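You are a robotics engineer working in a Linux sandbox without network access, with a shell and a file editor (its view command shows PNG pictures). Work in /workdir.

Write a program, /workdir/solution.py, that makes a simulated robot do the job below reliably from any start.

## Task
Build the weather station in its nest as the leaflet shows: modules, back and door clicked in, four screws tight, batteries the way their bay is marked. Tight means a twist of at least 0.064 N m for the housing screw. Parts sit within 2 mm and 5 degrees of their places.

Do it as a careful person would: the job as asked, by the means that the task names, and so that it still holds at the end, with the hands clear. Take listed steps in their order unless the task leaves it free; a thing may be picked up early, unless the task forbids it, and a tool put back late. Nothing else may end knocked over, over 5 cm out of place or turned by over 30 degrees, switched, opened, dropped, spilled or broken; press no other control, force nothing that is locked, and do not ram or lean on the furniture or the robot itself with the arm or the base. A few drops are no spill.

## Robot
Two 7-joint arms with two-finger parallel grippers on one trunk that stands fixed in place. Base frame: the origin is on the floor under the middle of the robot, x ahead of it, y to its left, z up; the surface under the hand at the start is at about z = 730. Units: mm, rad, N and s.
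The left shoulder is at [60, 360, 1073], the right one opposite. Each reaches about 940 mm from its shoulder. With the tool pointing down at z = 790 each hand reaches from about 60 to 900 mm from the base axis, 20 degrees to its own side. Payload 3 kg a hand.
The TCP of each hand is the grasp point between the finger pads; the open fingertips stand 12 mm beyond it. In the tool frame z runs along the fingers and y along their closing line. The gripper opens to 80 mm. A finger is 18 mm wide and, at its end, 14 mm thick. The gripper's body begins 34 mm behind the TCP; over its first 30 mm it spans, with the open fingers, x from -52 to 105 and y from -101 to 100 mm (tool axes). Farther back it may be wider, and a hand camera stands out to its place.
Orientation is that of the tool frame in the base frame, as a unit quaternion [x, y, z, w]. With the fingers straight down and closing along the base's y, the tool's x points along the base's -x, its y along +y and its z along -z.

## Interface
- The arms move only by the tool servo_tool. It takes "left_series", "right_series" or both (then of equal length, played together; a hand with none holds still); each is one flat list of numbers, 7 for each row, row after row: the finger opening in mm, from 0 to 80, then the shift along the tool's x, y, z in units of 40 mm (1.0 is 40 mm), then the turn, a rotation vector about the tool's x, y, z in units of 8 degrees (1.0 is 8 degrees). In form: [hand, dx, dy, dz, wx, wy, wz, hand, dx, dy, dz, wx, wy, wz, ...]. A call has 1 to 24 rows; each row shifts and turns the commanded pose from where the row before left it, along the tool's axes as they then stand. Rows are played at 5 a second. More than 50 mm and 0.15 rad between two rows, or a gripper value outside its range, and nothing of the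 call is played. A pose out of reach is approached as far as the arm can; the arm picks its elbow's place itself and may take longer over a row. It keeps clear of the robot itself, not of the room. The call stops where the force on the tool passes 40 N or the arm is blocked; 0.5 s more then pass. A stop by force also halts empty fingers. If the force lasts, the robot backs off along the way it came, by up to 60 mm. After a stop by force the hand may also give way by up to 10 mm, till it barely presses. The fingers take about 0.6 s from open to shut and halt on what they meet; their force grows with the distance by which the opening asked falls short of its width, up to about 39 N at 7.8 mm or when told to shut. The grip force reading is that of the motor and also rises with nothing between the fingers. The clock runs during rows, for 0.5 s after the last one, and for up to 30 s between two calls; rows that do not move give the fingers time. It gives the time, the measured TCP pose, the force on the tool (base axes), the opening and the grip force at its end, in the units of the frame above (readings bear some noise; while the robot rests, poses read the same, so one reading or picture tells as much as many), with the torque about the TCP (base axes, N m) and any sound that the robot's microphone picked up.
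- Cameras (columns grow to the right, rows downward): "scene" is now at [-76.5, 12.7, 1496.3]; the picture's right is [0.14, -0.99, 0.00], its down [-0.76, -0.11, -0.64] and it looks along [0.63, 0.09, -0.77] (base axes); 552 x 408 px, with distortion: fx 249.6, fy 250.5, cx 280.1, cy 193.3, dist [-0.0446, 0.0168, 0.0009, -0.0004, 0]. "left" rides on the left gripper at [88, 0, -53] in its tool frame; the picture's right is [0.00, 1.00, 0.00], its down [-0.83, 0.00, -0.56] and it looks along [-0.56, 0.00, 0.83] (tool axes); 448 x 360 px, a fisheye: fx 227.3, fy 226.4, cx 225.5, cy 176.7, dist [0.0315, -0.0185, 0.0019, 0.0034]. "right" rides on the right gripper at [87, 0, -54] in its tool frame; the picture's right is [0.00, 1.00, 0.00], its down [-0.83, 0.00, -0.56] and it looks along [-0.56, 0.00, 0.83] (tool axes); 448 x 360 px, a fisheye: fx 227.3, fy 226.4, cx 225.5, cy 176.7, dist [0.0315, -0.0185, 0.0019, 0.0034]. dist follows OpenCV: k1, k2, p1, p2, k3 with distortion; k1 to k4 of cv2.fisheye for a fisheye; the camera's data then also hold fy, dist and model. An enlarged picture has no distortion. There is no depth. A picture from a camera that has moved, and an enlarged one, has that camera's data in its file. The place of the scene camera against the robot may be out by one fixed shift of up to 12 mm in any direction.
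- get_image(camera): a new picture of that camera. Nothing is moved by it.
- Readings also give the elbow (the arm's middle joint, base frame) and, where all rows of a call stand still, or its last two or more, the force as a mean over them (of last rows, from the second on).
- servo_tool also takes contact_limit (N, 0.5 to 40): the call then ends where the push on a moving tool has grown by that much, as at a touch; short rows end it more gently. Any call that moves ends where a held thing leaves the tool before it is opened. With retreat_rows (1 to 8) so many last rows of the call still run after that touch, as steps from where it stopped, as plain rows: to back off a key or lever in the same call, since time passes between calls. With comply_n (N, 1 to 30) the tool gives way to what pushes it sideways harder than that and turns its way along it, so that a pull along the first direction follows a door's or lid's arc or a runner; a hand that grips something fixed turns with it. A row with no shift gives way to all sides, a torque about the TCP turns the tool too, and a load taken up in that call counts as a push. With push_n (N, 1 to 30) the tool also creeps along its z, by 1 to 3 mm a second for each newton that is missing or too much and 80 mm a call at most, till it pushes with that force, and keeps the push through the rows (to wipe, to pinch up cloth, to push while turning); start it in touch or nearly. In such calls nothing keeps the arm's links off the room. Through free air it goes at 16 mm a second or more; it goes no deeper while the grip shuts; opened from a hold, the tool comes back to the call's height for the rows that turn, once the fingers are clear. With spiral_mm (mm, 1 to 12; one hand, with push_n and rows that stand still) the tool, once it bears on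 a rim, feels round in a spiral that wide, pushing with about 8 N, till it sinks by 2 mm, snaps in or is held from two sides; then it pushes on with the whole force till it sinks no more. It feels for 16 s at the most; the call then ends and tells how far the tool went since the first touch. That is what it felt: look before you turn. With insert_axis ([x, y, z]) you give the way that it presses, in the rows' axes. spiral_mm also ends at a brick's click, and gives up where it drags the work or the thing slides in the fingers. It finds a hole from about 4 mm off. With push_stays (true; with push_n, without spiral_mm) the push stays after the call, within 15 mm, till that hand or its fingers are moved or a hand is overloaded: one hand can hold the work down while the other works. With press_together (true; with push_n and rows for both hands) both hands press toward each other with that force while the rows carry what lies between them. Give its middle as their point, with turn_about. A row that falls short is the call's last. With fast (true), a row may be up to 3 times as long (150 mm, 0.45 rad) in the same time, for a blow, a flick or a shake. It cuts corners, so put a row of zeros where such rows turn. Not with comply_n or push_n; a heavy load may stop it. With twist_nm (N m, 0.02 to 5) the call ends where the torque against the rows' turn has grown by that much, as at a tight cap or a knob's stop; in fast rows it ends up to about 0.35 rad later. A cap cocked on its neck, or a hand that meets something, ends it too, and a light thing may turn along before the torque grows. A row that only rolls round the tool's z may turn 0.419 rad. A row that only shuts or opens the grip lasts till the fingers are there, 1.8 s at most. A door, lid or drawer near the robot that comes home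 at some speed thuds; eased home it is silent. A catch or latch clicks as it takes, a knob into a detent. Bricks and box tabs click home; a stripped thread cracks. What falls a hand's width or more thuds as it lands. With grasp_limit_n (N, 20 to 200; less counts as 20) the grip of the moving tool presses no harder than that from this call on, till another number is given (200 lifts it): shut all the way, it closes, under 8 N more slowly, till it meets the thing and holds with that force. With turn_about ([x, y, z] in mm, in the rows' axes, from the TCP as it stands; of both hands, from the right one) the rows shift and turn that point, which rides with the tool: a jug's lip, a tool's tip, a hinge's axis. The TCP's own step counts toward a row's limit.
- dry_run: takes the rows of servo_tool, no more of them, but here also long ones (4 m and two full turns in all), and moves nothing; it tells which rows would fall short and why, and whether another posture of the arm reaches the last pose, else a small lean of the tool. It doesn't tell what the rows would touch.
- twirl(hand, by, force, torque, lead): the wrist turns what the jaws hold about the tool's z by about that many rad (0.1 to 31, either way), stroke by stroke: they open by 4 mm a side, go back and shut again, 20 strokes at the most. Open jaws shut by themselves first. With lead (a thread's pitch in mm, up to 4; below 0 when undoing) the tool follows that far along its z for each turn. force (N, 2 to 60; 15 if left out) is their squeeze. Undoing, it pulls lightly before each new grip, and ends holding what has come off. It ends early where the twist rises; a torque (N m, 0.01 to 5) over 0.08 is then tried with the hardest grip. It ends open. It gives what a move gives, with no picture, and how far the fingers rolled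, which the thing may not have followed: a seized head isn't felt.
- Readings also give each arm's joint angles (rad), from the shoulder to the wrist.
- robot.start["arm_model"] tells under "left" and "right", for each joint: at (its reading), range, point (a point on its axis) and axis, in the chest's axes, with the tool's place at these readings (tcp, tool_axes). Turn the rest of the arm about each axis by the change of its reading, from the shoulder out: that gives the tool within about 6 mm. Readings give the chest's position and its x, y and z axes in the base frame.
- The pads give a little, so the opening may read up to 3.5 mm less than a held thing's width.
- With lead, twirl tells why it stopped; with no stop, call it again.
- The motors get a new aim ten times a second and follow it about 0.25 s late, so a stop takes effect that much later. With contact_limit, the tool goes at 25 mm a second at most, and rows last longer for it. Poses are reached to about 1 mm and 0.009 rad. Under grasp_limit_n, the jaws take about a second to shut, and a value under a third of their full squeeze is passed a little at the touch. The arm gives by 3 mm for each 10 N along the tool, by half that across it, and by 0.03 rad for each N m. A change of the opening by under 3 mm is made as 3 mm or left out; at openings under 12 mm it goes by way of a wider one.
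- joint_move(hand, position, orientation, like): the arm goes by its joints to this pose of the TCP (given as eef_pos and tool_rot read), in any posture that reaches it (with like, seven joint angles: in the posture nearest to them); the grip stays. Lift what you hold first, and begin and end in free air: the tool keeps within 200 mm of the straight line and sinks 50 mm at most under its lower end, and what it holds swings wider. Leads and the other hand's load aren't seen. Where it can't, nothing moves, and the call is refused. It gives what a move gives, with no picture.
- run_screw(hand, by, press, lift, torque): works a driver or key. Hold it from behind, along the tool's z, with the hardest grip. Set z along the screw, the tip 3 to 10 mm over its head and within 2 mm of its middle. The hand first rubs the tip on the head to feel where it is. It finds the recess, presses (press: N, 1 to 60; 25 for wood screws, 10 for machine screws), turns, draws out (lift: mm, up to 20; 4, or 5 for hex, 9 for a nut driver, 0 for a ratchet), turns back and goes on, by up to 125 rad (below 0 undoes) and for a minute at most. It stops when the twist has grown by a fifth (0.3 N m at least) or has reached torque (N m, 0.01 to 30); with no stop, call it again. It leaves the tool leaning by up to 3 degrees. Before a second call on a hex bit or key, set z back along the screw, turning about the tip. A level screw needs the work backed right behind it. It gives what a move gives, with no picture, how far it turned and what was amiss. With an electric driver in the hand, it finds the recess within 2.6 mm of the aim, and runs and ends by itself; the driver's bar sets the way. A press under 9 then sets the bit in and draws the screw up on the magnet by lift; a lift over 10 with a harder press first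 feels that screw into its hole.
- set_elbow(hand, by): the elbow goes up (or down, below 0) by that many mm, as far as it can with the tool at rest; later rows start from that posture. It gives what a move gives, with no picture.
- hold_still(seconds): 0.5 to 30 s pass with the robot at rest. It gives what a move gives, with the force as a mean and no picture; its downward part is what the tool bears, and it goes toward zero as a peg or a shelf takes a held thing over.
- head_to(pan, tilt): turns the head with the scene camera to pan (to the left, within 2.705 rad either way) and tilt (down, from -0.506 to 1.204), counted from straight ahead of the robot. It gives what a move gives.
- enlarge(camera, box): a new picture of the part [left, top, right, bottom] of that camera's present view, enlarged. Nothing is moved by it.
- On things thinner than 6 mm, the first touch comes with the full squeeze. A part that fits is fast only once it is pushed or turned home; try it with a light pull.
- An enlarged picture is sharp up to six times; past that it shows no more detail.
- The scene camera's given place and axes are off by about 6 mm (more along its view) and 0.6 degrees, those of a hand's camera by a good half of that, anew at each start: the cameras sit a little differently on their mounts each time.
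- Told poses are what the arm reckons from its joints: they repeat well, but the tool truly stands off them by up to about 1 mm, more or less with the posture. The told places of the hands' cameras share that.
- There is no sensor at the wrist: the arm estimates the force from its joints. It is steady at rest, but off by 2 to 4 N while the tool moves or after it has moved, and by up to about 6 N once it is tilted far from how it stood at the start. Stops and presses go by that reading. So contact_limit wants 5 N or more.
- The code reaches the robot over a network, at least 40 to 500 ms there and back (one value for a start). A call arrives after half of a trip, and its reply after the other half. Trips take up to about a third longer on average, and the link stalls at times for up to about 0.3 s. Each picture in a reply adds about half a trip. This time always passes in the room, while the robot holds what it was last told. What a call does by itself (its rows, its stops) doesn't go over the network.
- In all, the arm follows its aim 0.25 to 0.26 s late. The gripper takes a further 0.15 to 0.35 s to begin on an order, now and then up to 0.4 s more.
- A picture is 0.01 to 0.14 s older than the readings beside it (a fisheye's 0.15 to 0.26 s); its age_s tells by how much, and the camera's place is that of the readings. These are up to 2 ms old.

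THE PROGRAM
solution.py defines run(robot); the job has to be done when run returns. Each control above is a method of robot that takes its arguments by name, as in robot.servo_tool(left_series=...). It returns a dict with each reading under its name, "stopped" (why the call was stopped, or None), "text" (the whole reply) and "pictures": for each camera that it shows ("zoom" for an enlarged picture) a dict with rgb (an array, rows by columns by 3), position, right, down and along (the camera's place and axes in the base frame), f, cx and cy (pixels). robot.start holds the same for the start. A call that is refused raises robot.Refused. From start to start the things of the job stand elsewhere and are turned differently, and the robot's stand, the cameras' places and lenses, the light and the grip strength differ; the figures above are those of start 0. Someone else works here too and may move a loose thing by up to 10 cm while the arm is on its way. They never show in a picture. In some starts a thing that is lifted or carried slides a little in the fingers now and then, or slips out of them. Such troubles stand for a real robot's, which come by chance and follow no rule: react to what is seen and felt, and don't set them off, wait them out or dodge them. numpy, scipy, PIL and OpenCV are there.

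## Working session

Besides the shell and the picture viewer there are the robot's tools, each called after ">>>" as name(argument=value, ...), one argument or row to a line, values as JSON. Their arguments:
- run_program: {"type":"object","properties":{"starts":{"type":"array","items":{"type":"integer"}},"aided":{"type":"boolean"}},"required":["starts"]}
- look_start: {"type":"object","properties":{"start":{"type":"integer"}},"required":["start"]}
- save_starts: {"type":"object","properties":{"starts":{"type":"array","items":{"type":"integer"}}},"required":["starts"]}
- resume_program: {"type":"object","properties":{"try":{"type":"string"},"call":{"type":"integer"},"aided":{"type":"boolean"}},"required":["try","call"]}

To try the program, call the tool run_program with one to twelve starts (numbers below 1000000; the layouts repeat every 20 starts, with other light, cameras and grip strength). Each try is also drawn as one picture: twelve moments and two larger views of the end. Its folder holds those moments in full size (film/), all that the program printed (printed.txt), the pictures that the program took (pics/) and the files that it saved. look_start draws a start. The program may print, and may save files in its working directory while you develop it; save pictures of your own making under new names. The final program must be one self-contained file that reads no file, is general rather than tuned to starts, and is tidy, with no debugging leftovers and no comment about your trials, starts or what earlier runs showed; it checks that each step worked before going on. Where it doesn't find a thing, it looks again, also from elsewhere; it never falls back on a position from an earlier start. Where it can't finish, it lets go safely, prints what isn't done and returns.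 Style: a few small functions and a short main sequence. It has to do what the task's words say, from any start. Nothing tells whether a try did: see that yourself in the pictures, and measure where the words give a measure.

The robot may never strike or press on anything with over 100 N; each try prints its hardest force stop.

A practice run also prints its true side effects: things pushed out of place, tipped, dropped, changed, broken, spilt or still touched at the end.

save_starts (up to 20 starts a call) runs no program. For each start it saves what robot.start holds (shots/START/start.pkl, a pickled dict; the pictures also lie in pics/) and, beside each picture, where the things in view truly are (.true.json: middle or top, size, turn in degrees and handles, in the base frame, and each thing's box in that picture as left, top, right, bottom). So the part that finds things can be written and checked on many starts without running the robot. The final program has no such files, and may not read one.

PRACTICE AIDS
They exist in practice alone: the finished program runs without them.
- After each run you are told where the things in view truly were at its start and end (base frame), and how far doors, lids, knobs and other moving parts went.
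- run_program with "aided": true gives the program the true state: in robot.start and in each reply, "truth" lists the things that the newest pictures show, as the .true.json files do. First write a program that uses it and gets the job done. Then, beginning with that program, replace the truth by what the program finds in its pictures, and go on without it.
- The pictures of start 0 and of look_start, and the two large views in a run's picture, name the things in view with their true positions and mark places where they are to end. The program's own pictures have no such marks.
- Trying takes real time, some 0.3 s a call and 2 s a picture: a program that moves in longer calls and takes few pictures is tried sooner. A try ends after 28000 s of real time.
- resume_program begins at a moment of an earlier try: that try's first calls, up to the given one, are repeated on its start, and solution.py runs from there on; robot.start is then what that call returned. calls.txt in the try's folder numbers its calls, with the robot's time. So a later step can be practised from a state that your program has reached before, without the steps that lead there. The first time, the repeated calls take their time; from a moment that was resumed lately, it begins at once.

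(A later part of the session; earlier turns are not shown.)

```bash
cd /workdir && cat src/f_find.py src/g_handle.py
```

```text
# ------------------------------------------------- finding things

def square(middle, half):
    return np.array([(*corner, 0) for corner in rect(2 * half, 2 * half)]) + middle


def middle_of(shape, pose):
    return apply(pose, extent(shape)[0])


def hover(arm, point, yaw, extra=0.0, aside=np.eye(4)):
    """Brings the hand over a point, or as near to that as it gets."""
    tool = hand_at((*point[:2], 0), yaw) @ aside
    arm.travel(arm.within_reach(at(z=arm.clear_height(tool) + extra) @ tool))


def feel_level(arm, station):
    """How much higher than expected the shut fingers meet the nest's plate."""
    tool = hand_at(apply(station, (-48, 40, TIP + 1.3)), 0)
    arm.grip(0)
    arm.travel(at(z=50) @ tool)
    excess = arm.lower(at(z=-6) @ tool, 15) - 6
    arm.rise()
    return excess


def get_bearings(cell):
    """Finds the station, and corrects each camera and hand so that all of them have it at the same place."""
    cell.park()
    view = cell.head.look(square(cell.station[:3, 3], 330), 0)
    seen = cell.station = best_match([view], NEST, [cell.station @ turn(z=yaw) for yaw in range(-40, 41, 4)], 220)
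    for arm in cell.arms:
        arm.grip(60)
        hover(arm, cell.station[:3, 3], 0, 130)
        view = arm.look(apply(cell.station, corners_of(NEST)), 50)
        rough = best_match([view], NEST, [cell.station @ turn(z=yaw) for yaw in range(-6, 7, 2)], 60)
        views = [view for yaw in (0, -90, -180) for view in close_views(arm, FRONT, rough, yaw * arm.side)]
        correction, station = calibrate(views, rough)
        if fit(views, FRONT, station, np.ones(6))[1] < 0.5:
            raise Trouble("the station is not seen clearly")
        if arm is cell.arms[0]:
            cell.station = station
        excess = feel_level(arm, station) * UP
        arm.camera.correction = arm.camera.correction @ at(*excess @ views[0].camera[:3, :3]) @ correction
        arm.camera.shift = at(*(cell.station - station)[:3, 3] - excess) @ arm.camera.shift
    cell.head.shift = at(*(cell.station - seen)[:3, 3]) @ cell.head.shift


def matches(cell, view, part, spot, reach):
    """Where round the spot the view seems to show a loose part of this kind, the likeliest first."""
    for other, pose in cell.seated:
        if other is part:
            view.hide(part.shape, cell.station @ pose)
    yaws = range(0, 360, 4 if extent(part.shape)[1] > 45 else 10)
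    found = [match for rest in part.rests for match in
             search(view, part.shape, [at(*spot[:2], MAT) @ turn(z=yaw) @ rest for yaw in yaws], reach)]
    return sorted(found, key=lambda match: -match[0])


def likely_spots(cell, part):
    """Where the part was last, then where the head's camera seems to show it, then all over the bench."""
    if part.name in cell.last_seen:
        yield cell.last_seen.pop(part.name)
    cell.park()
    tiles = [apply(cell.station, (x, y, -7)) for y in (0, -220, 220, -440, 440) for x in (-110, 110)]
    radius = extent(part.shape)[1]
    seen = [match for tile in tiles
            for match in matches(cell, cell.head.look(square(tile, 115 + radius), 0), part, tile, 115)]
    for _, pose in sorted(seen, key=lambda match: -match[0])[:3]:
        yield middle_of(part.shape, pose)
    yield from tiles


def close_views(arm, shape, pose, yaw):
    """Two views of a thing, or of each end of a long one, with the hand turned as it will work there."""
    corners, (middle, radius) = corners_of(shape), extent(shape)
    length = np.eye(3)[np.ptp(corners, axis=0).argmax()] * (np.ptp(corners, axis=0).max() / 2 - 25)
    views = []
    for spot in apply(pose, [middle - length, middle + length] if radius > 45 else [middle]):
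        for extra, aside in ((20, at(-55, 25)), (0, at())):
            hover(arm, spot, yaw, extra, aside)
            views.append(arm.look(spot, 48))
    return views


def identify(arm, part, guess, eye):
    """Fits a part that was seen from the eye, which may lie higher, lower or aslant; gives pose and quality."""
    middle = middle_of(part.shape, guess)
    views = close_views(arm, part.shape, guess, arm.bearing(at(*middle)))
    sight = (middle - eye) / (middle - eye)[2]
    best = guess, 0.0
    for tilt, dz in itertools.product(((0, 0), (14, 0), (-14, 0), (0, 14), (0, -14)), (0, -8, 8)):
        trial = at(*middle + dz * sight) @ turn(*tilt) @ at(*-middle) @ guess
        fitted = fit(views, part.shape, trial, np.array([5, 5, 3, 3, 3, 8]))
        if fitted[1] > best[1] + 0.08:
            best = fitted
        if best[1] > 0.65:
            break
    return best


def find(cell, part):
    """The pose of a loose part, and a view of what lies round it."""
    for spot in likely_spots(cell, part):
        arm = min(cell.arms, key=lambda arm: norm(spot - arm.shoulder))
        hover(arm, spot, arm.bearing(at(*spot)), 90)
        view = arm.look(square(spot, 115 + extent(part.shape)[1]), 0)
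        for score, guess in matches(cell, view, part, spot, 115)[:2]:
            if score > 0.18:
                pose, quality = identify(arm, part, guess, view.camera[:3, 3])
                if quality > 0.4:
                    cell.last_seen[part.name] = middle_of(part.shape, pose)
                    view.hide(part.shape, pose)
                    return pose, view
    raise Lost(f"no {part.name} is to be found")


def locate(arm, seat, yaw):
    """Measures the seat's base from where the hand will work; gives the seat's pose and the views."""
    cell, base = arm.cell, seat.base
    guess = cell.station @ base.pose
    shape, pose = (base.shape, guess) if extent(seat.part.shape)[1] > 45 else (seat.part.shape, guess @ seat.pose)
    views = close_views(arm, shape, pose, yaw)
    pose, quality = fit(views, base.shape, guess, np.array([3, 3, 1.5, 0.2, 0.2, 1]))
    if quality < 0.25:
        raise Trouble("the station is not where it was")
    cell.station = pose @ inv(base.pose)
    return pose @ seat.pose, views
# ------------------------------------------------- handling things

@dataclass
class Way:
    """A way to pick a part up; placer is the arm that will then fit it, if it needn't be shifted first."""
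    part: Part
    pose: np.ndarray
    grip: Grip
    arm: Arm
    pitch: float
    placer: Arm = None

    @property
    def tool(self):
        tips = self.pose @ self.grip.tips
        corner = 9 * abs(np.sin(np.radians(self.pitch)))
        return at(z=corner) @ hand_at(tips[:3, 3], yaw_of(tips)) @ turn(y=self.pitch) @ at(z=-TIP)

    @property
    def last_grip(self):
        return self.grip if self.grip.role == "fit" else self.part.grips[0]


def placing_tool(arm, part, held, goal):
    """The tool's pose that brings a part held like this to the goal, the easiest way round."""
    turns = (0, 180) if part.spin <= 180 else (0,)
    return min((goal @ turn(z=yaw) @ inv(held) for yaw in turns), key=arm.twist)


def planned_tool(arm, way, goal):
    return placing_tool(arm, way.part, at(z=TIP) @ inv(way.last_grip.tips), goal)


def ways_to_take(cell, part, pose, goal):
    for grip, spin, arm in itertools.product(part.grips, range(0, 360, part.spin), cell.arms):
        upright = -(pose @ turn(z=spin) @ grip.tips)[2, 2]
        ways = [Way(part, pose @ turn(z=spin), grip, arm, pitch) for pitch in (0, 10, -10, 20, -20, 30, -30)]
        way = upright > 0.9 and next((way for way in ways if arm.reaches(way.tool)), None)
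        if way:
            placer = {"fit": arm, "pass": arm.other}.get(grip.role)
            if placer and not way.pitch and upright > 0.99 and placer.reaches(planned_tool(placer, way, goal)):
                way.placer = placer
            yield way


def effort(way, view, goals):
    """Lower for ways that lead straight to the goals, with room for the fingers and an easy wrist."""
    tool, placer = way.tool, way.placer
    under = [(x, side * (way.grip.opening / 2 + y), TIP) for x in (-9, -4, 0, 4, 9) for side in (-1, 1)
             for y in range(-4, 15, 2)]
    crowding = 1 - share_of(view, apply(tool, under), "mat", "wood")
    failures = sum(norm((tool - other)[:3, 3]) < 6 and abs(tool[:3, 1] @ other[:3, 1]) > 0.95
                   for other in way.arm.cell.blocked)
    cost = 8 * crowding + 3 * failures + abs(way.pitch) / 20 + (way.arm.twist(tool) / 180) ** 4
    if not placer:
        return cost + 2 + way.arm.stretch(tool) / 1000
    ends = [planned_tool(placer, way, goal) for goal in goals]
    return (cost + (placer.twist(ends[0]) / 180) ** 4 + max(map(placer.stretch, [tool, *ends])) / 1000
            + 0.5 * np.mean([not placer.reaches(end) for end in ends]))


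def choose(cell, part, goals):
    """Finds a part and a way to bring it to the first goal; if it lies badly, it is shifted to a free spot first."""
    for _ in range(3):
        pose, view = find(cell, part)
        ways = list(ways_to_take(cell, part, pose, goals[0]))
        if not ways:
            raise Lost(f"the {part.name} lies where no hand can take it")
        way = min(ways, key=lambda way: effort(way, view, goals))
        if way.placer:
            return way
        spots = free_spots(cell, part, pose)
        take(way)
        set_down(way.arm, spots)
    raise Trouble(f"the {part.name} can't be brought to lie well")


def take(way):
    """Measures the part anew from where the hand will grip it, and lifts it."""
    arm, part = way.arm, way.part
    arm.grip(way.grip.opening)
    views = close_views(arm, part.shape, way.pose, yaw_of(way.tool))
    way.pose, quality = fit(views, part.shape, way.pose, np.array([3, 3, 2, 1.5, 1.5, 4]))
    if quality < 0.3:
        raise Trouble(f"the {part.name} is no longer where it was")
    arm.travel(at(z=arm.clear_height(way.tool) - way.tool[2, 3]) @ way.tool)
    arm.cell.blocked.append(way.tool)
    if arm.lower(way.tool, np.ptp(apply(way.pose, corners_of(part.shape))[:, 2]) + 10) > way.grip.slack:
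        raise Trouble(f"the fingers have no room at the {part.name}")
    arm.close_on(part, way.grip, way.pose)
    arm.cell.blocked.pop()
    arm.rise()
    arm.check_load()


def free_spots(cell, part, pose=None):
    """Spots of bare mat, each with the room that there is round it."""
    cell.park()
    view = cell.head.look(apply(cell.station, [(x, y, -7) for x in (-190, 150) for y in (-420, 420)]), 60)
    if pose is not None:
        view.hide(part.shape, pose)
    radius = extent(part.shape)[1] + 35
    near = np.array([(x, y, 0) for x, y in itertools.product(np.linspace(-radius, radius, 41), repeat=2)
                     if np.hypot(x, y) < radius])
    spots = [apply(cell.station, (x, y, -7)) for x in range(-150, 101, 25) for y in range(-375, 376, 25)]
    return [(spot, share_of(view, spot + near, "mat")) for spot in spots]


def set_down(arm, spots):
    """Lays the load on the freest spot that both hands reach."""
    def cost(choice):
        stretch = max(hand.stretch(hand_at(choice[0] + 15 * UP, 0)) for hand in arm.cell.arms)
        return -choice[1] + max(stretch - 660, 0) / 1000

    spot = min(spots, key=cost)[0]
    tool = hand_at(spot, arm.easy_yaw(at(*spot))) @ turn(y=np.clip(-rotvec(arm.load.slip)[1], -18, 18))
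    lay(arm, at(z=arm.overhang(tool)) @ tool)


def lay(arm, tool):
    """Lowers the load till it lies, about where the tool has this pose, and lets go."""
    arm.travel(at(z=arm.clear_height(tool) - tool[2, 3]) @ tool)
    arm.lower(at(z=-2) @ tool, 14)
    arm.cell.last_seen[arm.load.part.name] = middle_of(arm.load.part.shape, arm.pose @ arm.load.pose)
    arm.release()
    arm.rise()


def hand_over(giver, grip):
    """The part is held upright between the arms: one hand has it from its own side, the other from above."""
    taker, part = giver.other, giver.load.part
    level_arm, level_grip = (taker, grip) if grip.role == "pass" else (giver, giver.load.grip)
    meeting = at(450, 0, 930 - level_grip.tips[2, 3]) @ turn(z=90 - 90 * level_arm.side)
    giver.travel(meeting @ inv(giver.load.pose))
    giver.move(meeting @ inv(giver.load.pose))
    pose = giver.pose @ giver.load.pose
    tool = pose @ grip.tips @ at(z=-TIP)
    taker.grip(grip.opening)
    taker.travel(tool @ at(z=-60))
    try:
        if taker.lower(tool, 20, -tool[:3, 2]) > grip.slack:
            raise Trouble(f"the fingers have no room at the {part.name}")
        taker.close_on(part, grip, pose)
        giver.release()
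    finally:
        empty = giver if taker.load else taker
        empty.go(empty.pose @ at(x=8))
        empty.go(empty.pose @ at(z=-60))
        empty.park()


def fetch(way):
    take(way)
    if way.placer is not way.arm:
        hand_over(way.arm, way.last_grip)


def bring_over(arm, goal):
    """Carries the load over its goal; gives the tool's pose that puts it there."""
    part = arm.load.part
    tool = placing_tool(arm, part, arm.load.pose, goal)
    arm.travel(at(z=arm.clear_height(tool) - tool[2, 3]) @ tool)
    arm.check_load()
    slip = arm.load.slip
    if abs(slip[0, 3]) > 5 or abs(slip[2, 3]) > 3 or norm(rotvec(slip)) > 7:
        raise Trouble(f"the {part.name} has slid in the fingers")
    return placing_tool(arm, part, arm.load.pose, goal)


def insert(arm, goal):
    """Lowers the load into its seat and lets go; where it is held up, it is lifted and aimed anew."""
    part = arm.load.part
    for aside in [(0, 0), (0, 0)] + disc(0.7)[::6]:
        tool = at(*aside, part.stop - 1.5) @ bring_over(arm, goal)
        if arm.lower(tool, part.entry - part.stop + 10) < 2 + max((part.entry - part.stop) / 2, 1.5):
            return arm.release()
    raise Trouble(f"the {part.name} does not go in")


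def click_home(arm, tips):
    """Presses with the shut fingers, harder by steps, till a catch is heard."""
    tool = min((tips @ turn(z=yaw) @ at(z=-TIP) for yaw in (0, 180)), key=arm.twist)
    arm.rise()
    arm.grip(0)
    arm.travel(at(z=arm.clear_height(tool) - tool[2, 3]) @ tool)
    arm.lower(tool, 12)
    before = arm.cell.clicks
    for force in (12, 20, 28):
        if arm.cell.clicks == before:
            arm.play([np.zeros(6)] * 6, push_n=force)


def thread(arm, goal):
    """Turns a screw in with the fingers till it sits."""
    for _ in range(6):
        arm.lower(hand_at(goal[:3, 3] + (12.8 + TIP) * UP, yaw_of(arm.pose)), 2)
        if arm.cell.call("twirl", hand=arm.name, by=16, force=20, torque=0.04, lead=0.7)["stopped"]:
            break
    arm.jaws = arm.width


def is_seated(arm, seat, yaw):
    arm.rise()
    arm.grip(50)
    goal, views = locate(arm, seat, yaw)
    pose, quality = fit(views, seat.part.shape, goal, np.array([2, 2, 1.5, 1, 1, 2]))
    shift = middle_of(seat.part.shape, pose) - middle_of(seat.part.shape, goal)
    return quality > 0.25 and norm(shift) < 2 and norm(rotvec(inv(goal) @ pose)) < 4
```

```bash
cd /workdir && cat src/h_job.py dev/shim.py dev/k.py build.py dev/lg.sh
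```

```text
# ------------------------------------------------- the job

def free_hands(cell):
    """Lifts the hands from the work, and lays down whatever they hold."""
    for arm in cell.arms:
        if arm.load and not arm.holds():
            arm.cell.last_seen[arm.load.part.name] = arm.pose[:3, 3]
            arm.release()
        arm.rise()
    for arm in cell.arms:
        if arm.load and arm.load.part is driver:
            put_driver_back(arm)
        elif arm.load:
            set_down(arm, free_spots(cell, arm.load.part))


def put_driver_back(arm):
    way = arm.cell.driver_from
    arm.check_load()
    if arm.load.grip.role == "fit":
        hand_over(arm, way.grip)
        arm = arm.other
    lay(arm, way.pose @ inv(arm.load.pose))


def persist(cell, step, *arguments):
    """Does a step, and begins it anew when something goes wrong."""
    for _ in range(8):
        try:
            return step(cell, *arguments)
        except Trouble as trouble:
            print(f"Trying again: {trouble}.")
            free_hands(cell)
    raise Lost("it went wrong again and again")


def mount(cell, seat):
    part, goal = seat.part, cell.station @ seat.base.pose @ seat.pose
    way = choose(cell, part, [goal])
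    arm, yaw = way.placer, yaw_of(planned_tool(way.placer, way, goal))
    goal = locate(arm, seat, yaw)[0]
    fetch(way)
    clicks = cell.clicks
    insert(arm, goal)
    cell.last_seen[part.name] = goal[:3, 3]
    if part is screw:
        thread(arm, goal)
    if seat.press is not None and cell.clicks == clicks:
        click_home(arm, goal @ inv(seat.pose) @ seat.press)
    if not is_seated(arm, seat, yaw) or (seat.press is not None and cell.clicks == clicks):
        raise Trouble(f"the {part.name} is not home")
    cell.seated.append((part, seat.base.pose @ seat.pose))
    del cell.last_seen[part.name]


def tighten(cell, loose):
    """Tightens the loose screws that one hand reaches, and lays the driver back where it lay."""
    def over(seat):
        return cell.station @ seat.base.pose @ seat.pose @ at(z=16 + 5)

    way = choose(cell, driver, [over(seat) for seat in loose])
    arm, cell.driver_from = way.placer, cell.driver_from or way
    fetch(way)
    for seat in [seat for seat in loose if arm.reaches(planned_tool(arm, way, over(seat)))]:
        for _ in range(4):
            locate(arm, seat, yaw_of(planned_tool(arm, way, over(seat))))
            arm.lower(bring_over(arm, over(seat)), 3)
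            stopped = cell.call("run_screw", hand=arm.name, by=10, press=10, lift=4, torque=0.08)["stopped"]
            arm.rise()
            if "twist" in str(stopped):
                loose[:] = [other for other in loose if other is not seat]
                break
    put_driver_back(arm)


def battery_seats(cell):
    """Reads the bay's marks: the plus end of each cell goes where its picture is copper."""
    bay = cell.station @ IN_BACK.pose @ at(0, BAY_Y, 7)
    arm = min(cell.arms, key=lambda arm: arm.stretch(bay @ DOWN))
    hover(arm, bay[:3, 3], -90 * arm.side, 40, at(x=-75))
    view = arm.look(bay[:3, 3], 40)
    seats = []
    for x in BAY_X:
        ends = [apply(bay, [(x + dx, end * y, 0) for dx in range(-4, 5) for y in range(8, 20)]) for end in (-1, 1)]
        copper = [np.nanmean(view.sample(view.project(end)[None])[..., 2]) for end in ends]
        if not abs(copper[0] - copper[1]) > 0.1:
            raise Trouble("the marks in the bay can't be read")
        pose = at(x, BAY_Y, 14.5) @ turn(z=180 * np.argmax(copper)) @ turn(x=90)
        seats.append(Seat(battery, IN_BACK, pose, hand_at((x - 2 * np.sign(x), BAY_Y, 21.5), 0)))
    return seats


def find_station(cell):
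    persist(cell, get_bearings)


def fit_housing(cell):
    for seat in HOUSING_SEATS:
        persist(cell, mount, seat)


def fit_screws(cell):
    for seat in SCREW_SEATS:
        persist(cell, mount, seat)
    loose = list(SCREW_SEATS)
    for _ in range(3):
        if loose:
            persist(cell, tighten, loose)
    if loose:
        raise Lost(f"{len(loose)} screws are not tight")


def fit_batteries(cell):
    for seat in persist(cell, battery_seats) + [DOOR_SEAT]:
        persist(cell, mount, seat)


def run(robot):
    cell = Cell(robot)
    stages = [("finding the station", find_station), ("the inner parts and the back", fit_housing),
              ("the screws", fit_screws), ("the batteries and the door", fit_batteries)]
    try:
        while stages:
            stages[0][1](cell)
            stages.pop(0)
        print("The weather station is built.")
    except (Trouble, Lost, robot.Refused) as reason:
        print(f"Stopped, because {reason}. Not done: {'; '.join(name for name, _ in stages)}.")
    try:
        free_hands(cell)
        cell.park()
    except (Trouble, robot.Refused) as reason:
        print(f"The hands are not parked, because {reason}.")


# ================= development shim (not part of the final program) =================
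import time as _time, pickle as _pickle, traceback as _tb
np.set_printoptions(precision=1, suppress=True, linewidth=200)
_S = dict(n=0, t=0.0, truth=[], log=None, cell=None, k=0)
_NAMES = {id(v): k for k, v in globals().items() if k in
          'FRONT NEST GLASS BACKLIGHT SPEAKER BOARD PRESSURE RADIO KEYS BACK SCREW BATTERY DOOR DRIVER PADS'.split()}
_TRUE = dict(FRONT='front housing', NEST='front housing', GLASS='display glass', BACKLIGHT='backlight panel', SPEAKER='speaker', BOARD='main board', PRESSURE='pressure module',
             RADIO='radio module', KEYS='key block', BACK='back housing', SCREW='housing screw', BATTERY='copper battery', DOOR='battery door', DRIVER='screwdriver', PADS='--')
def _log(*a):
    if _S['log'] is None: _S['log'] = open('log.txt', 'w')
    _S['log'].write('#%d %.0fs ' % (_S['n'], _S['t']) + ' '.join(str(x) for x in a) + '\n'); _S['log'].flush()
def _ps(T):
    l, y = lean_and_yaw(T); return '%s lean%s yaw%.1f' % (T[:3, 3], l[:2], y)
def _ts(T):
    l, y = lean_and_yaw(T @ DOWN); return '%s lean%s yaw%.0f' % (T[:3, 3], l[:2], y)
class _Robot:
    def __init__(s, r): s.r, s.Refused, s.start = r, r.Refused, r.start
    def __getattr__(s, name):
        def f(**k):
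            _S['n'] += 1
            rep = getattr(s.r, name)(**k)
            _S['t'] = rep.get('time', _S['t'])
            if rep.get('truth') and rep.get('pictures'): _S['truth'] = rep['truth']
            extra = [l for l in rep['text'].split('\n') if not l.startswith(('left_', 'right_', 'time', 'chest', 'head'))]
            if name not in ('enlarge', 'get_image') and (name != 'servo_tool' or 'push_n' in k or any('joints allow' not in l for l in extra)):
                h = k.get('hand') or ('left' if 'left_series' in k else 'right')
                _log('   ', name, h, k.get('push_n', ''), rep.get(h + '_eef_pos'), 'F', rep.get(h + '_contact_force'), ' | '.join(extra)[:300])
            return rep
        return f
def _rgb(view):
    L, a, b = np.moveaxis(np.nan_to_num(view.image, nan=-1), -1, 0); rg = L + b / 3
    return np.clip((np.exp(np.dstack([rg - b, rg - a / 2, rg + a / 2])) - .1) * 255, 0, 255).astype(np.uint8)
def _overlay(views, shape, pose, tag):
    ims = []
    for view in views:
        im = (255 * (_rgb(view) / 255.) ** .7).astype(np.uint8)
        for u in view.project(apply(pose, outline_points(view,shape,pose,4*view.grain_at(apply(pose,corners_of(shape))))[0])): cv2.circle(im, tuple(np.int32(u * 16)), 8, (0, 0, 255), -1, cv2.LINE_AA, 4)
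        for u in find_edges(view, shape, pose, .8).found: cv2.circle(im, tuple(np.int32(u * 16)), 6, (0, 255, 0), -1, cv2.LINE_AA, 4)
        ims.append(cv2.resize(im, (int(im.shape[1] * 448 / im.shape[0]), 448)))
    cv2.imwrite('f%04d_%s.jpg' % (_S['n'], tag), np.hstack(ims), [cv2.IMWRITE_JPEG_QUALITY, 85])
def _truth(name, point):
    c = [t for t in _S['truth'] if _TRUE[name] in t['name'] and 'rest' not in t['name']]
    if not c: return ''
    t = min(c, key=lambda t: norm(np.array(t['centre']) - point))
    return 'TRUE d=%s yaw%s tilt%s' % (point - t['centre'], t['yaw'], t['tilt'])
def _wrap(name, post, owner=None):
    old = getattr(owner, name) if owner else globals()[name]
    def new(*a, **k):
        r = old(*a, **k)
        try: post(r, *a, **k)
        except Exception: _log('shim error', _tb.format_exc()[-300:])
        return r
    if owner: setattr(owner, name, new)
    else: globals()[name] = new
import sys as _sys
def _keep(who, name, views, guess, r, more=None):
    with open('keep.pkl', 'ab') as f: _pickle.dump(dict(n=_S['n'], k=_S['k'], who=who, name=name, views=[dict(v.info, camera=v.camera) for v in views], guess=guess, result=r, more=more, truth=_S['truth']), f)
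def _looked(v, cam, points, margin): v.info = dict(n=_S['n'], cam=cam.name, tool=cam.shift @ cam.carrier(), corr=cam.correction, shift=cam.shift, mount=cam.mount, w=_S['cell'].reply.get(cam.name + '_opening'))
_wrap('look', _looked, Camera)
_wrap('call', lambda r, cell, *a, **k: _S.update(cell=cell), Cell)
def _fit(r, views, shape, guess, freedom, **k):
    who = _sys._getframe(2).f_code.co_name; name = _NAMES[id(shape)]
    if who == 'identify': _S['views'] = views; _log('      try q%.2f' % r[1], _ps(r[0])); return
    m = middle_of(shape, r[0]); d = m - middle_of(shape, guess)
    if who == 'check_load':
        _log('  fit', who, name, 'q%.2f' % r[1], 'moved', d, rotvec(r[0] @ inv(guess)))
    else: _log('  fit', who, name, 'q%.2f' % r[1], 'moved', d, rotvec(r[0] @ inv(guess)), _ps(r[0]), _truth(name, m))
    _overlay(views, shape, r[0], who + '_' + name)
    _keep(who, name, views, guess, r, freedom)
_wrap('fit', _fit)
def _ident(r, arm, part, guess, eye):
    name = _NAMES[id(part.shape)]; _keep('identify', name, _S['views'], guess, r, eye)
    _log('  identify', arm.name, name, 'q%.2f' % r[1], _ps(r[0]), _truth(name, middle_of(part.shape, r[0]))); _overlay(_S['views'], part.shape, r[0], 'identify_' + name)
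_wrap('identify', _ident)
def _matches(r, cell, view, part, spot, reach):
    _keep('matches', _NAMES[id(part.shape)], [view], spot, r[:5])
    s = ' '.join('%.2f%s' % (sc, middle_of(part.shape, T)[:2].round()) for sc, T in r[:4])
    if _sys._getframe(2).f_code.co_name == 'find': _log('  hand matches', s)
    elif r and r[0][0] > .25: _log('     head matches', s)
_wrap('matches', _matches)
def _cal(r, nest, st):
    _log('calibrate', r[0][:3, 3], rotvec(r[0]).round(2).tolist(), _ps(r[1]), _truth('NEST', apply(r[1], (0, 0, 16))))
_wrap('feel_level', lambda r, *a: _log('level', r))
_wrap('calibrate', _cal)
_wrap('lower', lambda r, arm, goal, start, up=UP: _log('  lower', arm.name, 'left %.1f' % r, 'err', (arm.pose - goal)[:3, 3], rotvec(arm.pose @ inv(goal)), _ts(arm.pose), 'F', arm.cell.reply[arm.name + '_contact_force']), Arm)
_wrap('close_on', lambda r, arm, part, grip, pose: _log('  gripped', arm.name, part.name, grip.role, 'w', arm.width, 'slip', arm.load.slip[:3, 3], rotvec(arm.load.slip)), Arm)
_wrap('check_load', lambda r, arm: _log('    slip', arm.load.slip[:3, 3], rotvec(arm.load.slip), 'w', arm.width, _truth(_NAMES[id(arm.load.part.shape)], middle_of(arm.load.part.shape, arm.pose @ arm.load.pose))), Arm)
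_take, _mount, _Cell, _run, _persist = take, mount, Cell, run, persist
def take(way):
    _log(' TAKE', way.part.name, way.grip.role, way.arm.name, 'pitch', way.pitch, 'placer', way.placer and way.placer.name, 'twist %.0f stretch %.0f' % (way.arm.twist(way.tool), way.arm.stretch(way.tool)))
    return _take(way)
def mount(cell, seat):
    k = _S['k']
    if k < SKIP:
        cell.seated.append((seat.part, seat.base.pose @ seat.pose)); _S['k'] += 1; return
    if k >= STOP: raise Lost('dev stop')
    _log('MOUNT', k, seat.part.name, 'state', repr([T.round(6).tolist() for T in [cell.station] + [T for c in (cell.head, cell.arms[0].camera, cell.arms[1].camera) for T in (c.shift, c.correction, c.mount)]]))
    _mount(cell, seat); _S['k'] += 1
_seated = is_seated
def is_seated(*a):
    r = _seated(*a); _log('  SEATED', r); return r or KEEP
_print = print
def print(*a):
    _log('PRINT', *a); _print('#%d k%d' % (_S['n'], _S['k']), *a)
if STATE:
    def get_bearings(cell):
        cell.station, *R = map(np.array, STATE)
        for k, c in enumerate((cell.head, cell.arms[0].camera, cell.arms[1].camera)): c.shift, c.correction, c.mount = R[3 * k:3 * k + 3]
def run(robot):
    t = _time.time()
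    try: _run(_Robot(robot))
    except Exception: print(_tb.format_exc()[-900:])
    print('real %.0f s, cpu %.0f s, sim %.0f s' % (_time.time() - t, _time.process_time(), _S['t']))
from scipy.optimize import least_squares
import sys,glob,pickle,json,os
for _f in sorted(glob.glob('/workdir/src/[a-h]_*.py')): exec(compile(open(_f).read(),_f,'exec'))
np.set_printoptions(precision=2,suppress=True,linewidth=190)
def records(run):
    R=[]
    with open(f'/workdir/runs/{run}/keep.pkl','rb') as f:
        while True:
            try: R.append(pickle.load(f))
            except Exception: break
    calls=[int(l.split()[0]) for l in open(f'/workdir/runs/{run}/calls.txt') if 'enlarge' in l]
    pics=sorted(glob.glob(f'/workdir/runs/{run}/pics/*_zoom.png'),key=lambda p:int(os.path.basename(p).split('_')[0]))
    m=dict(zip(calls,pics))
    for r in R:
        r['run']=run
        for v in r['views']: v['file']=m.get(v['n'])
    return R
def load(v,hide=True,corr=None):
    j=json.load(open(v['file'][:-3]+'json')); rgb=cv2.imread(v['file'])[...,::-1]
    view=View(tones(rgb),v['camera'] if corr is None else camera_of(j)@corr,j['f'],(j['cx'],j['cy']))
    view.told=v.get('shift',np.eye(4))@camera_of(j); view.tool=v['tool']; view.info=v
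    if hide and v['cam']!='scene':
        c=view.camera; view.camera=view.told@(v['corr'] if corr is None else corr); view.hide(fingers(v['w']),v['tool']); view.camera=c
    return view
def rgb_of(view):
    L,a,b=np.moveaxis(np.nan_to_num(view.image,nan=-1),-1,0); rg=L+b/3
    return np.clip((np.exp(np.dstack([rg-b,rg-a/2,rg+a/2]))-.1)*255,0,255).astype(np.uint8)
def overlay(view,shape=None,pose=None,reach=.8,size=448,gamma=.7,text=''):
    im=(255*(rgb_of(view)/255.)**gamma).astype(np.uint8); k=size/im.shape[0]; im=cv2.resize(im,None,fx=k,fy=k,interpolation=cv2.INTER_CUBIC)
    if shape is not None:
        pts=outline_points(view,shape,pose,4*view.grain_at(apply(pose,corners_of(shape))))[0]
        for u in view.project(apply(pose,pts)): cv2.circle(im,tuple(np.int32(((u+.5)*k-.5)*16)),10,(0,0,255),-1,cv2.LINE_AA,4)
        if reach:
            for u in find_edges(view,shape,pose,reach).found: cv2.circle(im,tuple(np.int32(((u+.5)*k-.5)*16)),8,(0,255,0),-1,cv2.LINE_AA,4)
    cv2.putText(im,text,(3,14),0,.45,(0,0,0),3); cv2.putText(im,text,(3,14),0,.45,(255,255,255),1)
    return im
def sheet(ims,cols,out='/workdir/dev/m.png'):
    h=max(i.shape[0] for i in ims); w=max(i.shape[1] for i in ims)
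    ims=[np.pad(i,((0,h-i.shape[0]),(0,w-i.shape[1]),(0,0))) for i in ims]
    ims+= [ims[0]*0]*(-len(ims)%cols)
    cv2.imwrite(out,np.vstack([np.hstack(ims[i:i+cols]) for i in range(0,len(ims),cols)]))
def mk(e,D=np.eye(4),hide=True):
    p=e['pic']; v=View(tones(p['rgb']),camera_of(p)@D,p['f'],(p['cx'],p['cy']))
    if hide: v.hide(fingers(e['w']),e['pose'])
    return v
"""build.py [dev [key=value ...]]"""
import glob, sys
text = "\n\n".join(open(f).read().rstrip("\n") + "\n" for f in sorted(glob.glob("/workdir/src/*.py")))
if len(sys.argv) > 1:
    o = dict(SKIP=0, STOP=99, KEEP=0, STATE=None, FROM=None, EXTRA=None)
    o.update(a.split("=", 1) for a in sys.argv[2:])
    if o["FROM"]:
        line = [l for l in open(f"/workdir/runs/{o['FROM']}/log.txt") if f" MOUNT {o['SKIP']} " in l][0]
        o["STATE"] = line.split(" state ")[1].strip(); print("resume at call", line.split()[0])
    text += "\n" + "".join(f"{k} = {o[k]}\n" for k in ("SKIP", "STOP", "KEEP", "STATE")) + open("/workdir/dev/shim.py").read()
    if o["EXTRA"]: text += open(o["EXTRA"]).read()
open("/workdir/solution.py", "w").write(text)
compile(text, "solution.py", "exec"); print(len(text.splitlines()), "lines")
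#!/bin/bash
# lg.sh RUN FROM TO : log lines between two call numbers
grep -v "try q\|head matches" /workdir/runs/$1/log.txt | sed 's/ state .*//' | awk -v a=${2:-0} -v b=${3:-99999} '{n=substr($1,2)+0; if(n>=a&&n<=b)print}' | cut -c1-${4:-200}
```

```bash
cd /workdir && ls runs | tail -8; grep -n "MOUNT\|PRINT" runs/046_start13/log.txt | cut -c1-110; dev/lg.sh 046_start13 470 720 190 | grep -v "servo_tool" | head -90
```

```text
045_start21
045_start4
045_start6
045_start8
046_start0
046_start13
046_start4
046_start8
10:#82 123s MOUNT 0 display glass state [[[0.999998, -0.002057, 0.000673, 568.057401], [0.002057, 0.999998, -0
35:#148 200s MOUNT 1 backlight state [[[0.999999, -0.001529, 0.000673, 568.474511], [0.001529, 0.999999, -0.00
59:#214 274s MOUNT 2 speaker state [[[0.999998, -0.001525, 0.000866, 567.437151], [0.001526, 0.999998, -0.0012
150:#298 377s MOUNT 3 main board state [[[1.0, 0.000251, 0.000623, 567.425972], [-0.00025, 0.999998, -0.002088
168:#369 462s MOUNT 4 key block state [[[0.999998, 0.001763, 0.001171, 567.538163], [-0.001764, 0.999998, 0.00
187:#426 528s MOUNT 5 radio module state [[[0.999999, 0.001483, 2e-05, 567.979928], [-0.001483, 0.999997, 0.00
225:#531 661s PRINT Trying again: the radio module is not home.
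226:#531 661s MOUNT 5 radio module state [[[0.999998, -0.00179, 0.000241, 569.089903], [0.001789, 0.999993, 0.
249:#589 737s PRINT Trying again: the radio module is not home.
250:#589 737s MOUNT 5 radio module state [[[1.0, -0.000852, -4e-06, 569.200811], [0.000852, 1.0, 0.00044, 125.
273:#645 806s PRINT Trying again: the radio module is not home.
274:#645 806s MOUNT 5 radio module state [[[0.999997, -0.002485, 7.2e-05, 569.176813], [0.002485, 0.999997, -0
297:#702 875s PRINT Trying again: the radio module is not home.
298:#702 875s MOUNT 5 radio module state [[[0.999994, -0.003436, -3e-06, 569.078022], [0.003436, 0.999994, -0.
321:#759 946s PRINT Trying again: the radio module is not home.
322:#759 946s MOUNT 5 radio module state [[[1.0, -0.000457, 3.8e-05, 569.460131], [0.000458, 1.0, -0.000384, 1
345:#816 1015s PRINT Trying again: the radio module is not home.
346:#816 1015s MOUNT 5 radio module state [[[0.999999, -0.001407, 0.000398, 569.456676], [0.001407, 0.999999, 
369:#873 1084s PRINT Trying again: the radio module is not home.
370:#873 1084s MOUNT 5 radio module state [[[0.999995, -0.003236, 0.000497, 569.434092], [0.003236, 0.999995, 
385:#903 1121s PRINT Trying again: the radio module has slid in the fingers.
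387:#915 1141s PRINT Stopped, because it went wrong again and again. Not done: the inner parts and the back; t
388:#916 1146s PRINT real 993 s, cpu 27 s, sim 1146 s
#473 584s   lower right left 2.0 err [-0.9  0.1  2.3] [0.4 0.1 0.4] [ 566.6 -175.   755. ] lean[-9.4  4.6] yaw65 F [0.8, 1.0, 0.8]
#477 590s   hand matches 0.34[ 565. -177.] 0.18[ 461. -133.] 0.18[ 502. -133.] 0.17[ 618. -131.]
#481 594s   identify right RADIO q0.76 [ 564.8 -177.9  737.4] lean[-0.2  2. ] yaw-115.4 TRUE d=[ 0.   1.1 -0.9] yaw155.0 tilt0
#485 600s   fit locate BOARD q0.74 moved [ 0.  -0.2  0.3] [-0.  0. -0.] [568.  121.5 757.4] lean[-0.2  0. ] yaw-0.1 TRUE d=[0.  0.5 0.2] yaw-90.0 tilt0
#485 600s  TAKE radio module fit right pitch 0 placer right twist 90 stretch 462
#490 608s   fit take RADIO q0.90 moved [ 0.5 -0.1 -0.5] [-0.1 -1.2  0.2] [ 565.4 -178.   736.9] lean[-0.3  0.9] yaw-115.3 TRUE d=[ 0.5  1.  -1.4] yaw155.0 tilt0
#499 619s   lower right left 0.5 err [0.6 0.4 0.5] [-0.2  0.1 -0.3] [ 566.1 -177.6  754.4] lean[-0.2  0.1] yaw-26 F [0.2, -0.1, -0.1]
#500 621s   gripped right radio module fit w 29.0 slip [0.2 0.  0.5] [-0.   0.7  0. ]
#502 623s   fit check_load RADIO q0.59 moved [-0.3  0.1 -1.1] [-0.  -0.8  0.2]
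#502 623s     slip [-0.1  0.1 -0.6] [-0.  -0.1  0.2] w 29.0 TRUE d=[ 0.5  0.9 -1. ] yaw154.0 tilt0
#504 627s   fit check_load RADIO q0.78 moved [-0.2  0.   0.2] [-0.  -0.2  0.1]
#504 627s     slip [-0.4  0.2 -0.4] [-0.  -0.2  0.3] w 29.0 TRUE d=[-0.8  1.9 -0.6] yaw-90.0 tilt1
#511 635s   lower right left 1.2 err [-0.3  0.3  1.3] [ 0.1 -0.4 -0. ] [567.8  93.6 776.5] lean[-0.2 -0.4] yaw90 F [0.8, 3.7, 0.7]
#521 647s   lower right left 3.2 err [ 0.1 -0.3  3.6] [ 0.  -0.  -0.2] [568.1  93.3 786.7] lean[-0.2  0. ] yaw90 F [0.2, 0.0, 4.7]
#531 661s   fit locate BOARD q0.69 moved [ 1.1  1.2 -0.1] [-0.  -0.   0.2] [569.1 122.7 757.4] lean[-0.2  0. ] yaw0.1 TRUE d=[0.1 0.8 0.1] yaw-90.0 tilt0
#531 661s   fit is_seated RADIO q0.76 moved [-0.1  0.2  0.2] [-0.1  0.4 -0.6] [569.   95.  759.3] lean[-0.3  0.4] yaw-0.5 TRUE d=[ 0.1  1.  -2. ] yaw-91.0 tilt0
#531 661s   SEATED True
#531 661s PRINT Trying again: the radio module is not home.
#531 661s MOUNT 5 radio module
#534 670s   hand matches 0.41[576.  91.] 0.30[618.  44.] 0.27[554. 201.] 0.24[578. 161.]
#538 675s   identify left RADIO q0.79 [569.   95.  759.4] lean[3.3 0.8] yaw-0.5 TRUE d=[ 0.   0.6 -1.9] yaw-91.0 tilt0
#542 681s   fit locate BOARD q0.60 moved [ 0.1 -0.4 -0.1] [ 0.1 -0.   0.1] [569.2 122.4 757.3] lean[-0.1  0. ] yaw0.2 TRUE d=[0.2 0.4 0. ] yaw-90.0 tilt0
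#542 681s  TAKE radio module fit left pitch 0 placer left twist 18 stretch 494
#547 687s   fit take RADIO q0.66 moved [ 0.3 -0.   0.3] [ 0.7 -1.5 -0.6] [569.4  95.1 759.7] lean[ 4.  -0.7] yaw-1.1 TRUE d=[ 0.4  0.6 -1.5] yaw-91.0 tilt0
#557 699s   lower left left -0.3 err [ 0.  -0.7 -0.3] [ 0.  -0.   0.4] [569.4  94.  776.4] lean[-0.  0.] yaw-91 F [-0.8, 0.0, 1.7]
#558 701s   gripped left radio module fit w 29.0 slip [ 0.6  0.  -0.3] [0.  4.1 0. ]
#560 702s   fit check_load RADIO q0.71 moved [-0.1 -0.2 -0.3] [-0.  -7.9 -0.1]
#560 702s     slip [ 0.3 -0.2 -0.5] [-0.  -3.8 -0.1] w 29.0 TRUE d=[ 0.4  0.4 -0.8] yaw-91.0 tilt0
#562 704s   fit check_load RADIO q0.79 moved [-0.3 -0.   0.3] [-0.1 -1.1  0. ]
#562 704s     slip [-0.  -0.2 -0.2] [-0.1 -4.9 -0. ] w 29.0 TRUE d=[ 0.4  0.7 -0.9] yaw-90.0 tilt3
#569 712s   lower left left 1.5 err [0.4 0.6 1.7] [ 0.  -0.1 -0.3] [570.   94.  776.8] lean[ 4.9 -0. ] yaw-90 F [-1.3, 1.0, 2.5]
#579 724s   lower left left 3.3 err [ 0.2 -0.4  3.6] [ 0.2 -0.3 -0.1] [569.5  94.  786.5] lean[ 0.1 -0.2] yaw-90 F [-1.8, -0.3, 3.8]
#589 737s   fit locate BOARD q0.61 moved [ 0.   0.2 -0.1] [ 0.1 -0.  -0.2] [569.2 122.6 757.1] lean[-0. -0.] yaw0.0 TRUE d=[ 0.2  0.6 -0.1] yaw-90.0 tilt0
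#589 737s   fit is_seated RADIO q0.63 moved [ 0.  -0.1  0.9] [ 1.2 -0.6  0.1] [569.3  94.6 759.6] lean[ 1.2 -0.6] yaw0.1 TRUE d=[ 0.3  0.5 -1.6] yaw-89.0 tilt0
#589 737s   SEATED True
#589 737s PRINT Trying again: the radio module is not home.
#589 737s MOUNT 5 radio module
#591 741s   hand matches 0.39[576.  91.] 0.27[618.  49.] 0.26[562. 204.] 0.24[580. 161.]
#595 746s   identify left RADIO q0.71 [569.3  95.1 759.8] lean[ 3.2 -0.2] yaw0.7 TRUE d=[ 0.2  0.7 -1.4] yaw-89.0 tilt0
#599 751s   fit locate BOARD q0.61 moved [0.  0.1 0.2] [ 0.1 -0.  -0. ] [569.2 122.7 757.3] lean[ 0. -0.] yaw0.0 TRUE d=[0.2 0.7 0. ] yaw-90.0 tilt0
#599 751s  TAKE radio module fit left pitch 0 placer left twist 17 stretch 494
#604 757s   fit take RADIO q0.69 moved [ 0.  -0.2  0.2] [ 0.4 -0.8 -0.6] [569.4  94.9 760. ] lean[ 3.6 -1. ] yaw0.1 TRUE d=[ 0.2  0.5 -1.2] yaw-89.0 tilt0
#614 769s   lower left left 0.0 err [-0.1 -0.1  0. ] [ 0.1  0.1 -0.2] [569.2  94.5 777. ] lean[0.1 0.1] yaw-90 F [-0.6, -0.3, 0.8]
#615 771s   gripped left radio module fit w 29.0 slip [-0.1  0.   0.1] [0.  3.5 0. ]
#617 772s   fit check_load RADIO q0.62 moved [-0.2 -0.2  0.7] [-0.1 -3.  -0. ]
#617 772s     slip [-0.4 -0.2  0.9] [-0.1  0.6 -0. ] w 29.0 TRUE d=[ 0. -0. -1.] yaw-90.0 tilt0
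#619 774s   fit check_load RADIO q0.66 moved [-0.2 -0.1  0.3] [-0.1 -2.8  0. ]
#619 774s     slip [-0.7 -0.2  1.2] [-0.2 -2.2  0. ] w 29.0 TRUE d=[-0.1 -0.2 -1.4] yaw-90.0 tilt1
#625 781s   lower left left 0.6 err [-0.1 -0.3  0.6] [-0.1 -0.1 -0.2] [569.4  94.6 777.1] lean[2.2 0.1] yaw-90 F [-0.2, -0.8, 3.4]
#635 792s   lower left left 3.1 err [ 0.6 -0.2  3.6] [-0.3  0.1  0.1] [569.8  94.5 786.4] lean[-0.2  0.1] yaw-90 F [-1.0, 1.0, 6.0]
#645 806s   fit locate BOARD q0.62 moved [-0.  -0.4 -0.2] [-0.   0.   0.1] [569.2 122.3 757.1] lean[0. 0.] yaw0.1 TRUE d=[ 0.2  0.3 -0.1] yaw-90.0 tilt0
#645 806s   fit is_seated RADIO q0.74 moved [-0.  -0.2  0.9] [ 1.4 -0.9  0.1] [569.3  94.3 759.6] lean[ 1.4 -0.9] yaw0.3 TRUE d=[ 0.2  0.1 -1.6] yaw-89.0 tilt0
#645 806s   SEATED True
#645 806s PRINT Trying again: the radio module is not home.
#645 806s MOUNT 5 radio module
#647 810s   hand matches 0.38[577.  90.] 0.27[618.  50.] 0.25[555. 201.] 0.24[580. 161.]
#651 815s   identify left RADIO q0.79 [569.3  94.7 759.5] lean[3.6 0.8] yaw0.8 TRUE d=[ 0.4  0.2 -1.8] yaw-89.0 tilt0
#655 821s   fit locate BOARD q0.62 moved [0.1 0.2 0.1] [ 0.  0. -0.] [569.3 122.5 757.2] lean[0. 0.] yaw0.1 TRUE d=[ 0.3  0.5 -0. ] yaw-90.0 tilt0
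#655 821s  TAKE radio module fit left pitch 0 placer left twist 17 stretch 495
#660 826s   fit take RADIO q0.68 moved [-0.2  0.2  0.5] [ 0.5 -1.3 -0.3] [569.3  94.9 760. ] lean[ 4.2 -0.5] yaw0.6 TRUE d=[ 0.2  0.4 -1.2] yaw-89.0 tilt0
#670 838s   lower left left -0.3 err [-0.5  0.3 -0.3] [-0.   0.3 -0.2] [568.7  94.8 776.7] lean[-0.   0.3] yaw-90 F [-0.2, -0.9, 1.4]
#671 840s   gripped left radio module fit w 29.3 slip [-0.4  0.  -0.3] [-0.   4.2  0. ]
#673 841s   fit check_load RADIO q0.62 moved [-0.2 -0.2  0.4] [-0.1 -5.5 -0. ]
#673 841s     slip [-0.7 -0.2  0.1] [-0.1 -1.3 -0. ] w 29.3 TRUE d=[-0.1  0.2 -0.8] yaw-89.0 tilt0
#675 842s   fit check_load RADIO q0.82 moved [-0.3 -0.1 -0.3] [-0. -4. -0.]
#675 842s     slip [-1.1 -0.2 -0.2] [-0.1 -5.3 -0. ] w 29.3 TRUE d=[-0.1  0.2 -1. ] yaw-89.0 tilt1
#682 850s   lower left left 4.1 err [-0.  -0.1  4.3] [-0.1 -0.1 -0.1] [569.6  94.4 779.4] lean[5.2 0. ] yaw-90 F [1.4, -1.6, 3.7]
#692 862s   lower left left 3.4 err [-0.  -0.1  4. ] [-0.   0.1 -0.2] [569.3  94.4 786.8] lean[0.  0.2] yaw-90 F [-1.9, -0.5, 5.1]
#702 875s   fit locate BOARD q0.64 moved [-0.2 -0.1  0.2] [ 0.  -0.   0.1] [569.1 122.4 757.4] lean[ 0.1 -0. ] yaw0.2 TRUE d=[0.1 0.4 0.2] yaw-90.0 tilt0
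#702 875s   fit is_seated RADIO q0.65 moved [0.1 0.2 0.9] [ 1.3 -0.8 -0.5] [569.3  94.8 759.9] lean[ 1.3 -0.8] yaw-0.3 TRUE d=[ 0.2  0.6 -1.3] yaw-90.0 tilt0
#702 875s   SEATED True
#702 875s PRINT Trying again: the radio module is not home.
#702 875s MOUNT 5 radio module
#704 879s   hand matches 0.40[576.  91.] 0.30[618.  43.] 0.26[556. 202.] 0.23[579. 161.]
#708 884s   identify left RADIO q0.78 [569.2  95.1 759.4] lean[3.  0.6] yaw-0.1 TRUE d=[ 0.2  0.7 -1.8] yaw-90.0 tilt0
#712 890s   fit locate BOARD q0.62 moved [ 0.1  0.  -0.2] [-0. -0. -0.] [569.2 122.5 757.3] lean[ 0. -0.] yaw0.2 TRUE d=[0.2 0.5 0. ] yaw-90.0 tilt0
#712 890s  TAKE radio module fit left pitch 0 placer left twist 18 stretch 494
#717 896s   fit take RADIO q0.74 moved [0.1 0.3 0.9] [ 1.3 -0.9 -0.2] [569.4  95.5 760.4] lean[ 4.3 -0.4] yaw-0.3 TRUE d=[ 0.3  1.  -0.9] yaw-90.0 tilt0
```

```bash
cd /workdir && grep -n "MOUNT\|PRINT" runs/046_start8/log.txt | cut -c1-110; cat runs/046_start8/printed.txt | tail -20 | cut -c1-200
```

```text
10:#82 128s MOUNT 0 display glass state [[[0.999999, -0.001466, -0.000355, 667.881547], [0.001466, 0.999999, -
28:#149 208s MOUNT 1 backlight state [[[0.999999, 0.000336, -0.00127, 667.164266], [-0.000338, 0.999999, -0.00
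52:#215 287s MOUNT 2 speaker state [[[0.999998, -0.00049, -0.002167, 667.238654], [0.000489, 1.0, -0.000492, -
137:#290 385s MOUNT 3 main board state [[[0.999999, 0.000518, -0.001396, 667.378136], [-0.00052, 0.999998, -0.
154:#361 474s MOUNT 4 key block state [[[0.999998, 0.000103, -0.002184, 667.338781], [-9.8e-05, 0.999998, 0.00
183:#457 605s MOUNT 5 radio module state [[[0.999994, -0.000948, -0.003354, 666.725098], [0.000958, 0.999995, 
520:#623 857s PRINT Stopped, because no radio module is to be found. Not done: the inner parts and the back; t
521:#624 863s PRINT real 665 s, cpu 37 s, sim 863 s
#623 k5 Stopped, because no radio module is to be found. Not done: the inner parts and the back; the screws; the batteries and the door.
#624 k5 real 665 s, cpu 37 s, sim 863 s
```

```bash
cd /workdir && dev/lg.sh 046_start13 505 531 330 | grep "servo_tool"; grep -n "snap\|sound\|click" runs/046_start13/log.txt | cut -c1-260 | head; sed -n 505,531p runs/046_start13/calls.txt | cut -c1-200
```

```text
#522 649s     servo_tool right 12 [569.1, 93.3, 786.0] F [-0.7, -1.0, 11.8] right joints allow a turn about the tool's z of: [3.316, -3.316]
#523 651s     servo_tool right 20 [569.4, 93.6, 785.7] F [-4.4, -4.5, 21.5] right joints allow a turn about the tool's z of: [3.316, -3.316]
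#524 653s     servo_tool right 28 [569.8, 94.1, 785.5] F [-4.0, -4.0, 26.5] right joints allow a turn about the tool's z of: [3.316, -3.316]
505 628.6 s servo_tool
506 629.7 s servo_tool
507 630.8 s servo_tool
508 631.9 s servo_tool
509 633.0 s servo_tool
510 634.1 s servo_tool
511 635.2 s servo_tool
512 636.5 s servo_tool
513 637.5 s servo_tool
514 639.0 s servo_tool
515 640.5 s servo_tool
516 641.6 s servo_tool
517 642.7 s servo_tool
518 643.7 s servo_tool
519 644.9 s servo_tool
520 646.0 s servo_tool
521 647.1 s servo_tool
522 648.9 s servo_tool
523 650.8 s servo_tool
524 652.7 s servo_tool
525 653.8 s servo_tool
526 654.9 s servo_tool
527 656.3 s servo_tool
528 658.4 s servo_tool
529 658.6 s enlarge
530 660.6 s servo_tool
531 660.7 s enlarge
```

```bash
cd /workdir && grep -rn -i "snap" runs/0[0-3]*/printed.txt | cut -c1-330 | head -20
```

```text
runs/011_start0/printed.txt:14:push [565.9  45.6 775.6] w 29.0 F [-0.1 -0.5  1.6] g 39.3 | the right tool went since the first touch: [-2.9, 0.5, -3.6] heard: snap stopped in row 8 (right hand): it sank and bears again, or is held from two sides; the commanded pose is now the measured one
runs/017_start0/printed.txt:3:press [566.8  16.5 782.5] w 0.0 F [-2.8 -0.4 12.7] g 29.8 | heard: snap
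runs/017_start0/printed.txt:13:press [567.9  83.3 777.9] w 71.1 F [-6.6  3.3 25.5] g 39.0 | heard: snap
runs/036_start0/printed.txt:23:press [574.9 140.8 789. ] w 0.0 F [-2.2 -1.9 19.9] g 29.9 | heard: snap
runs/037_start0/printed.txt:11:press [560.4 140.7 789.6] w 0.0 F [-2.9  5.5 18.3] g 30.3 | heard: snap
runs/037_start0/printed.txt:23:press [575.4 141.4 788.9] w 0.0 F [-5.3 -3.3 19.6] g 30.1 | heard: snap
runs/038_start0/printed.txt:5:press [567.  140.8 794.5] w 0.0 F [-10.4  -7.8  24.4] g 29.7 | heard: snap
```

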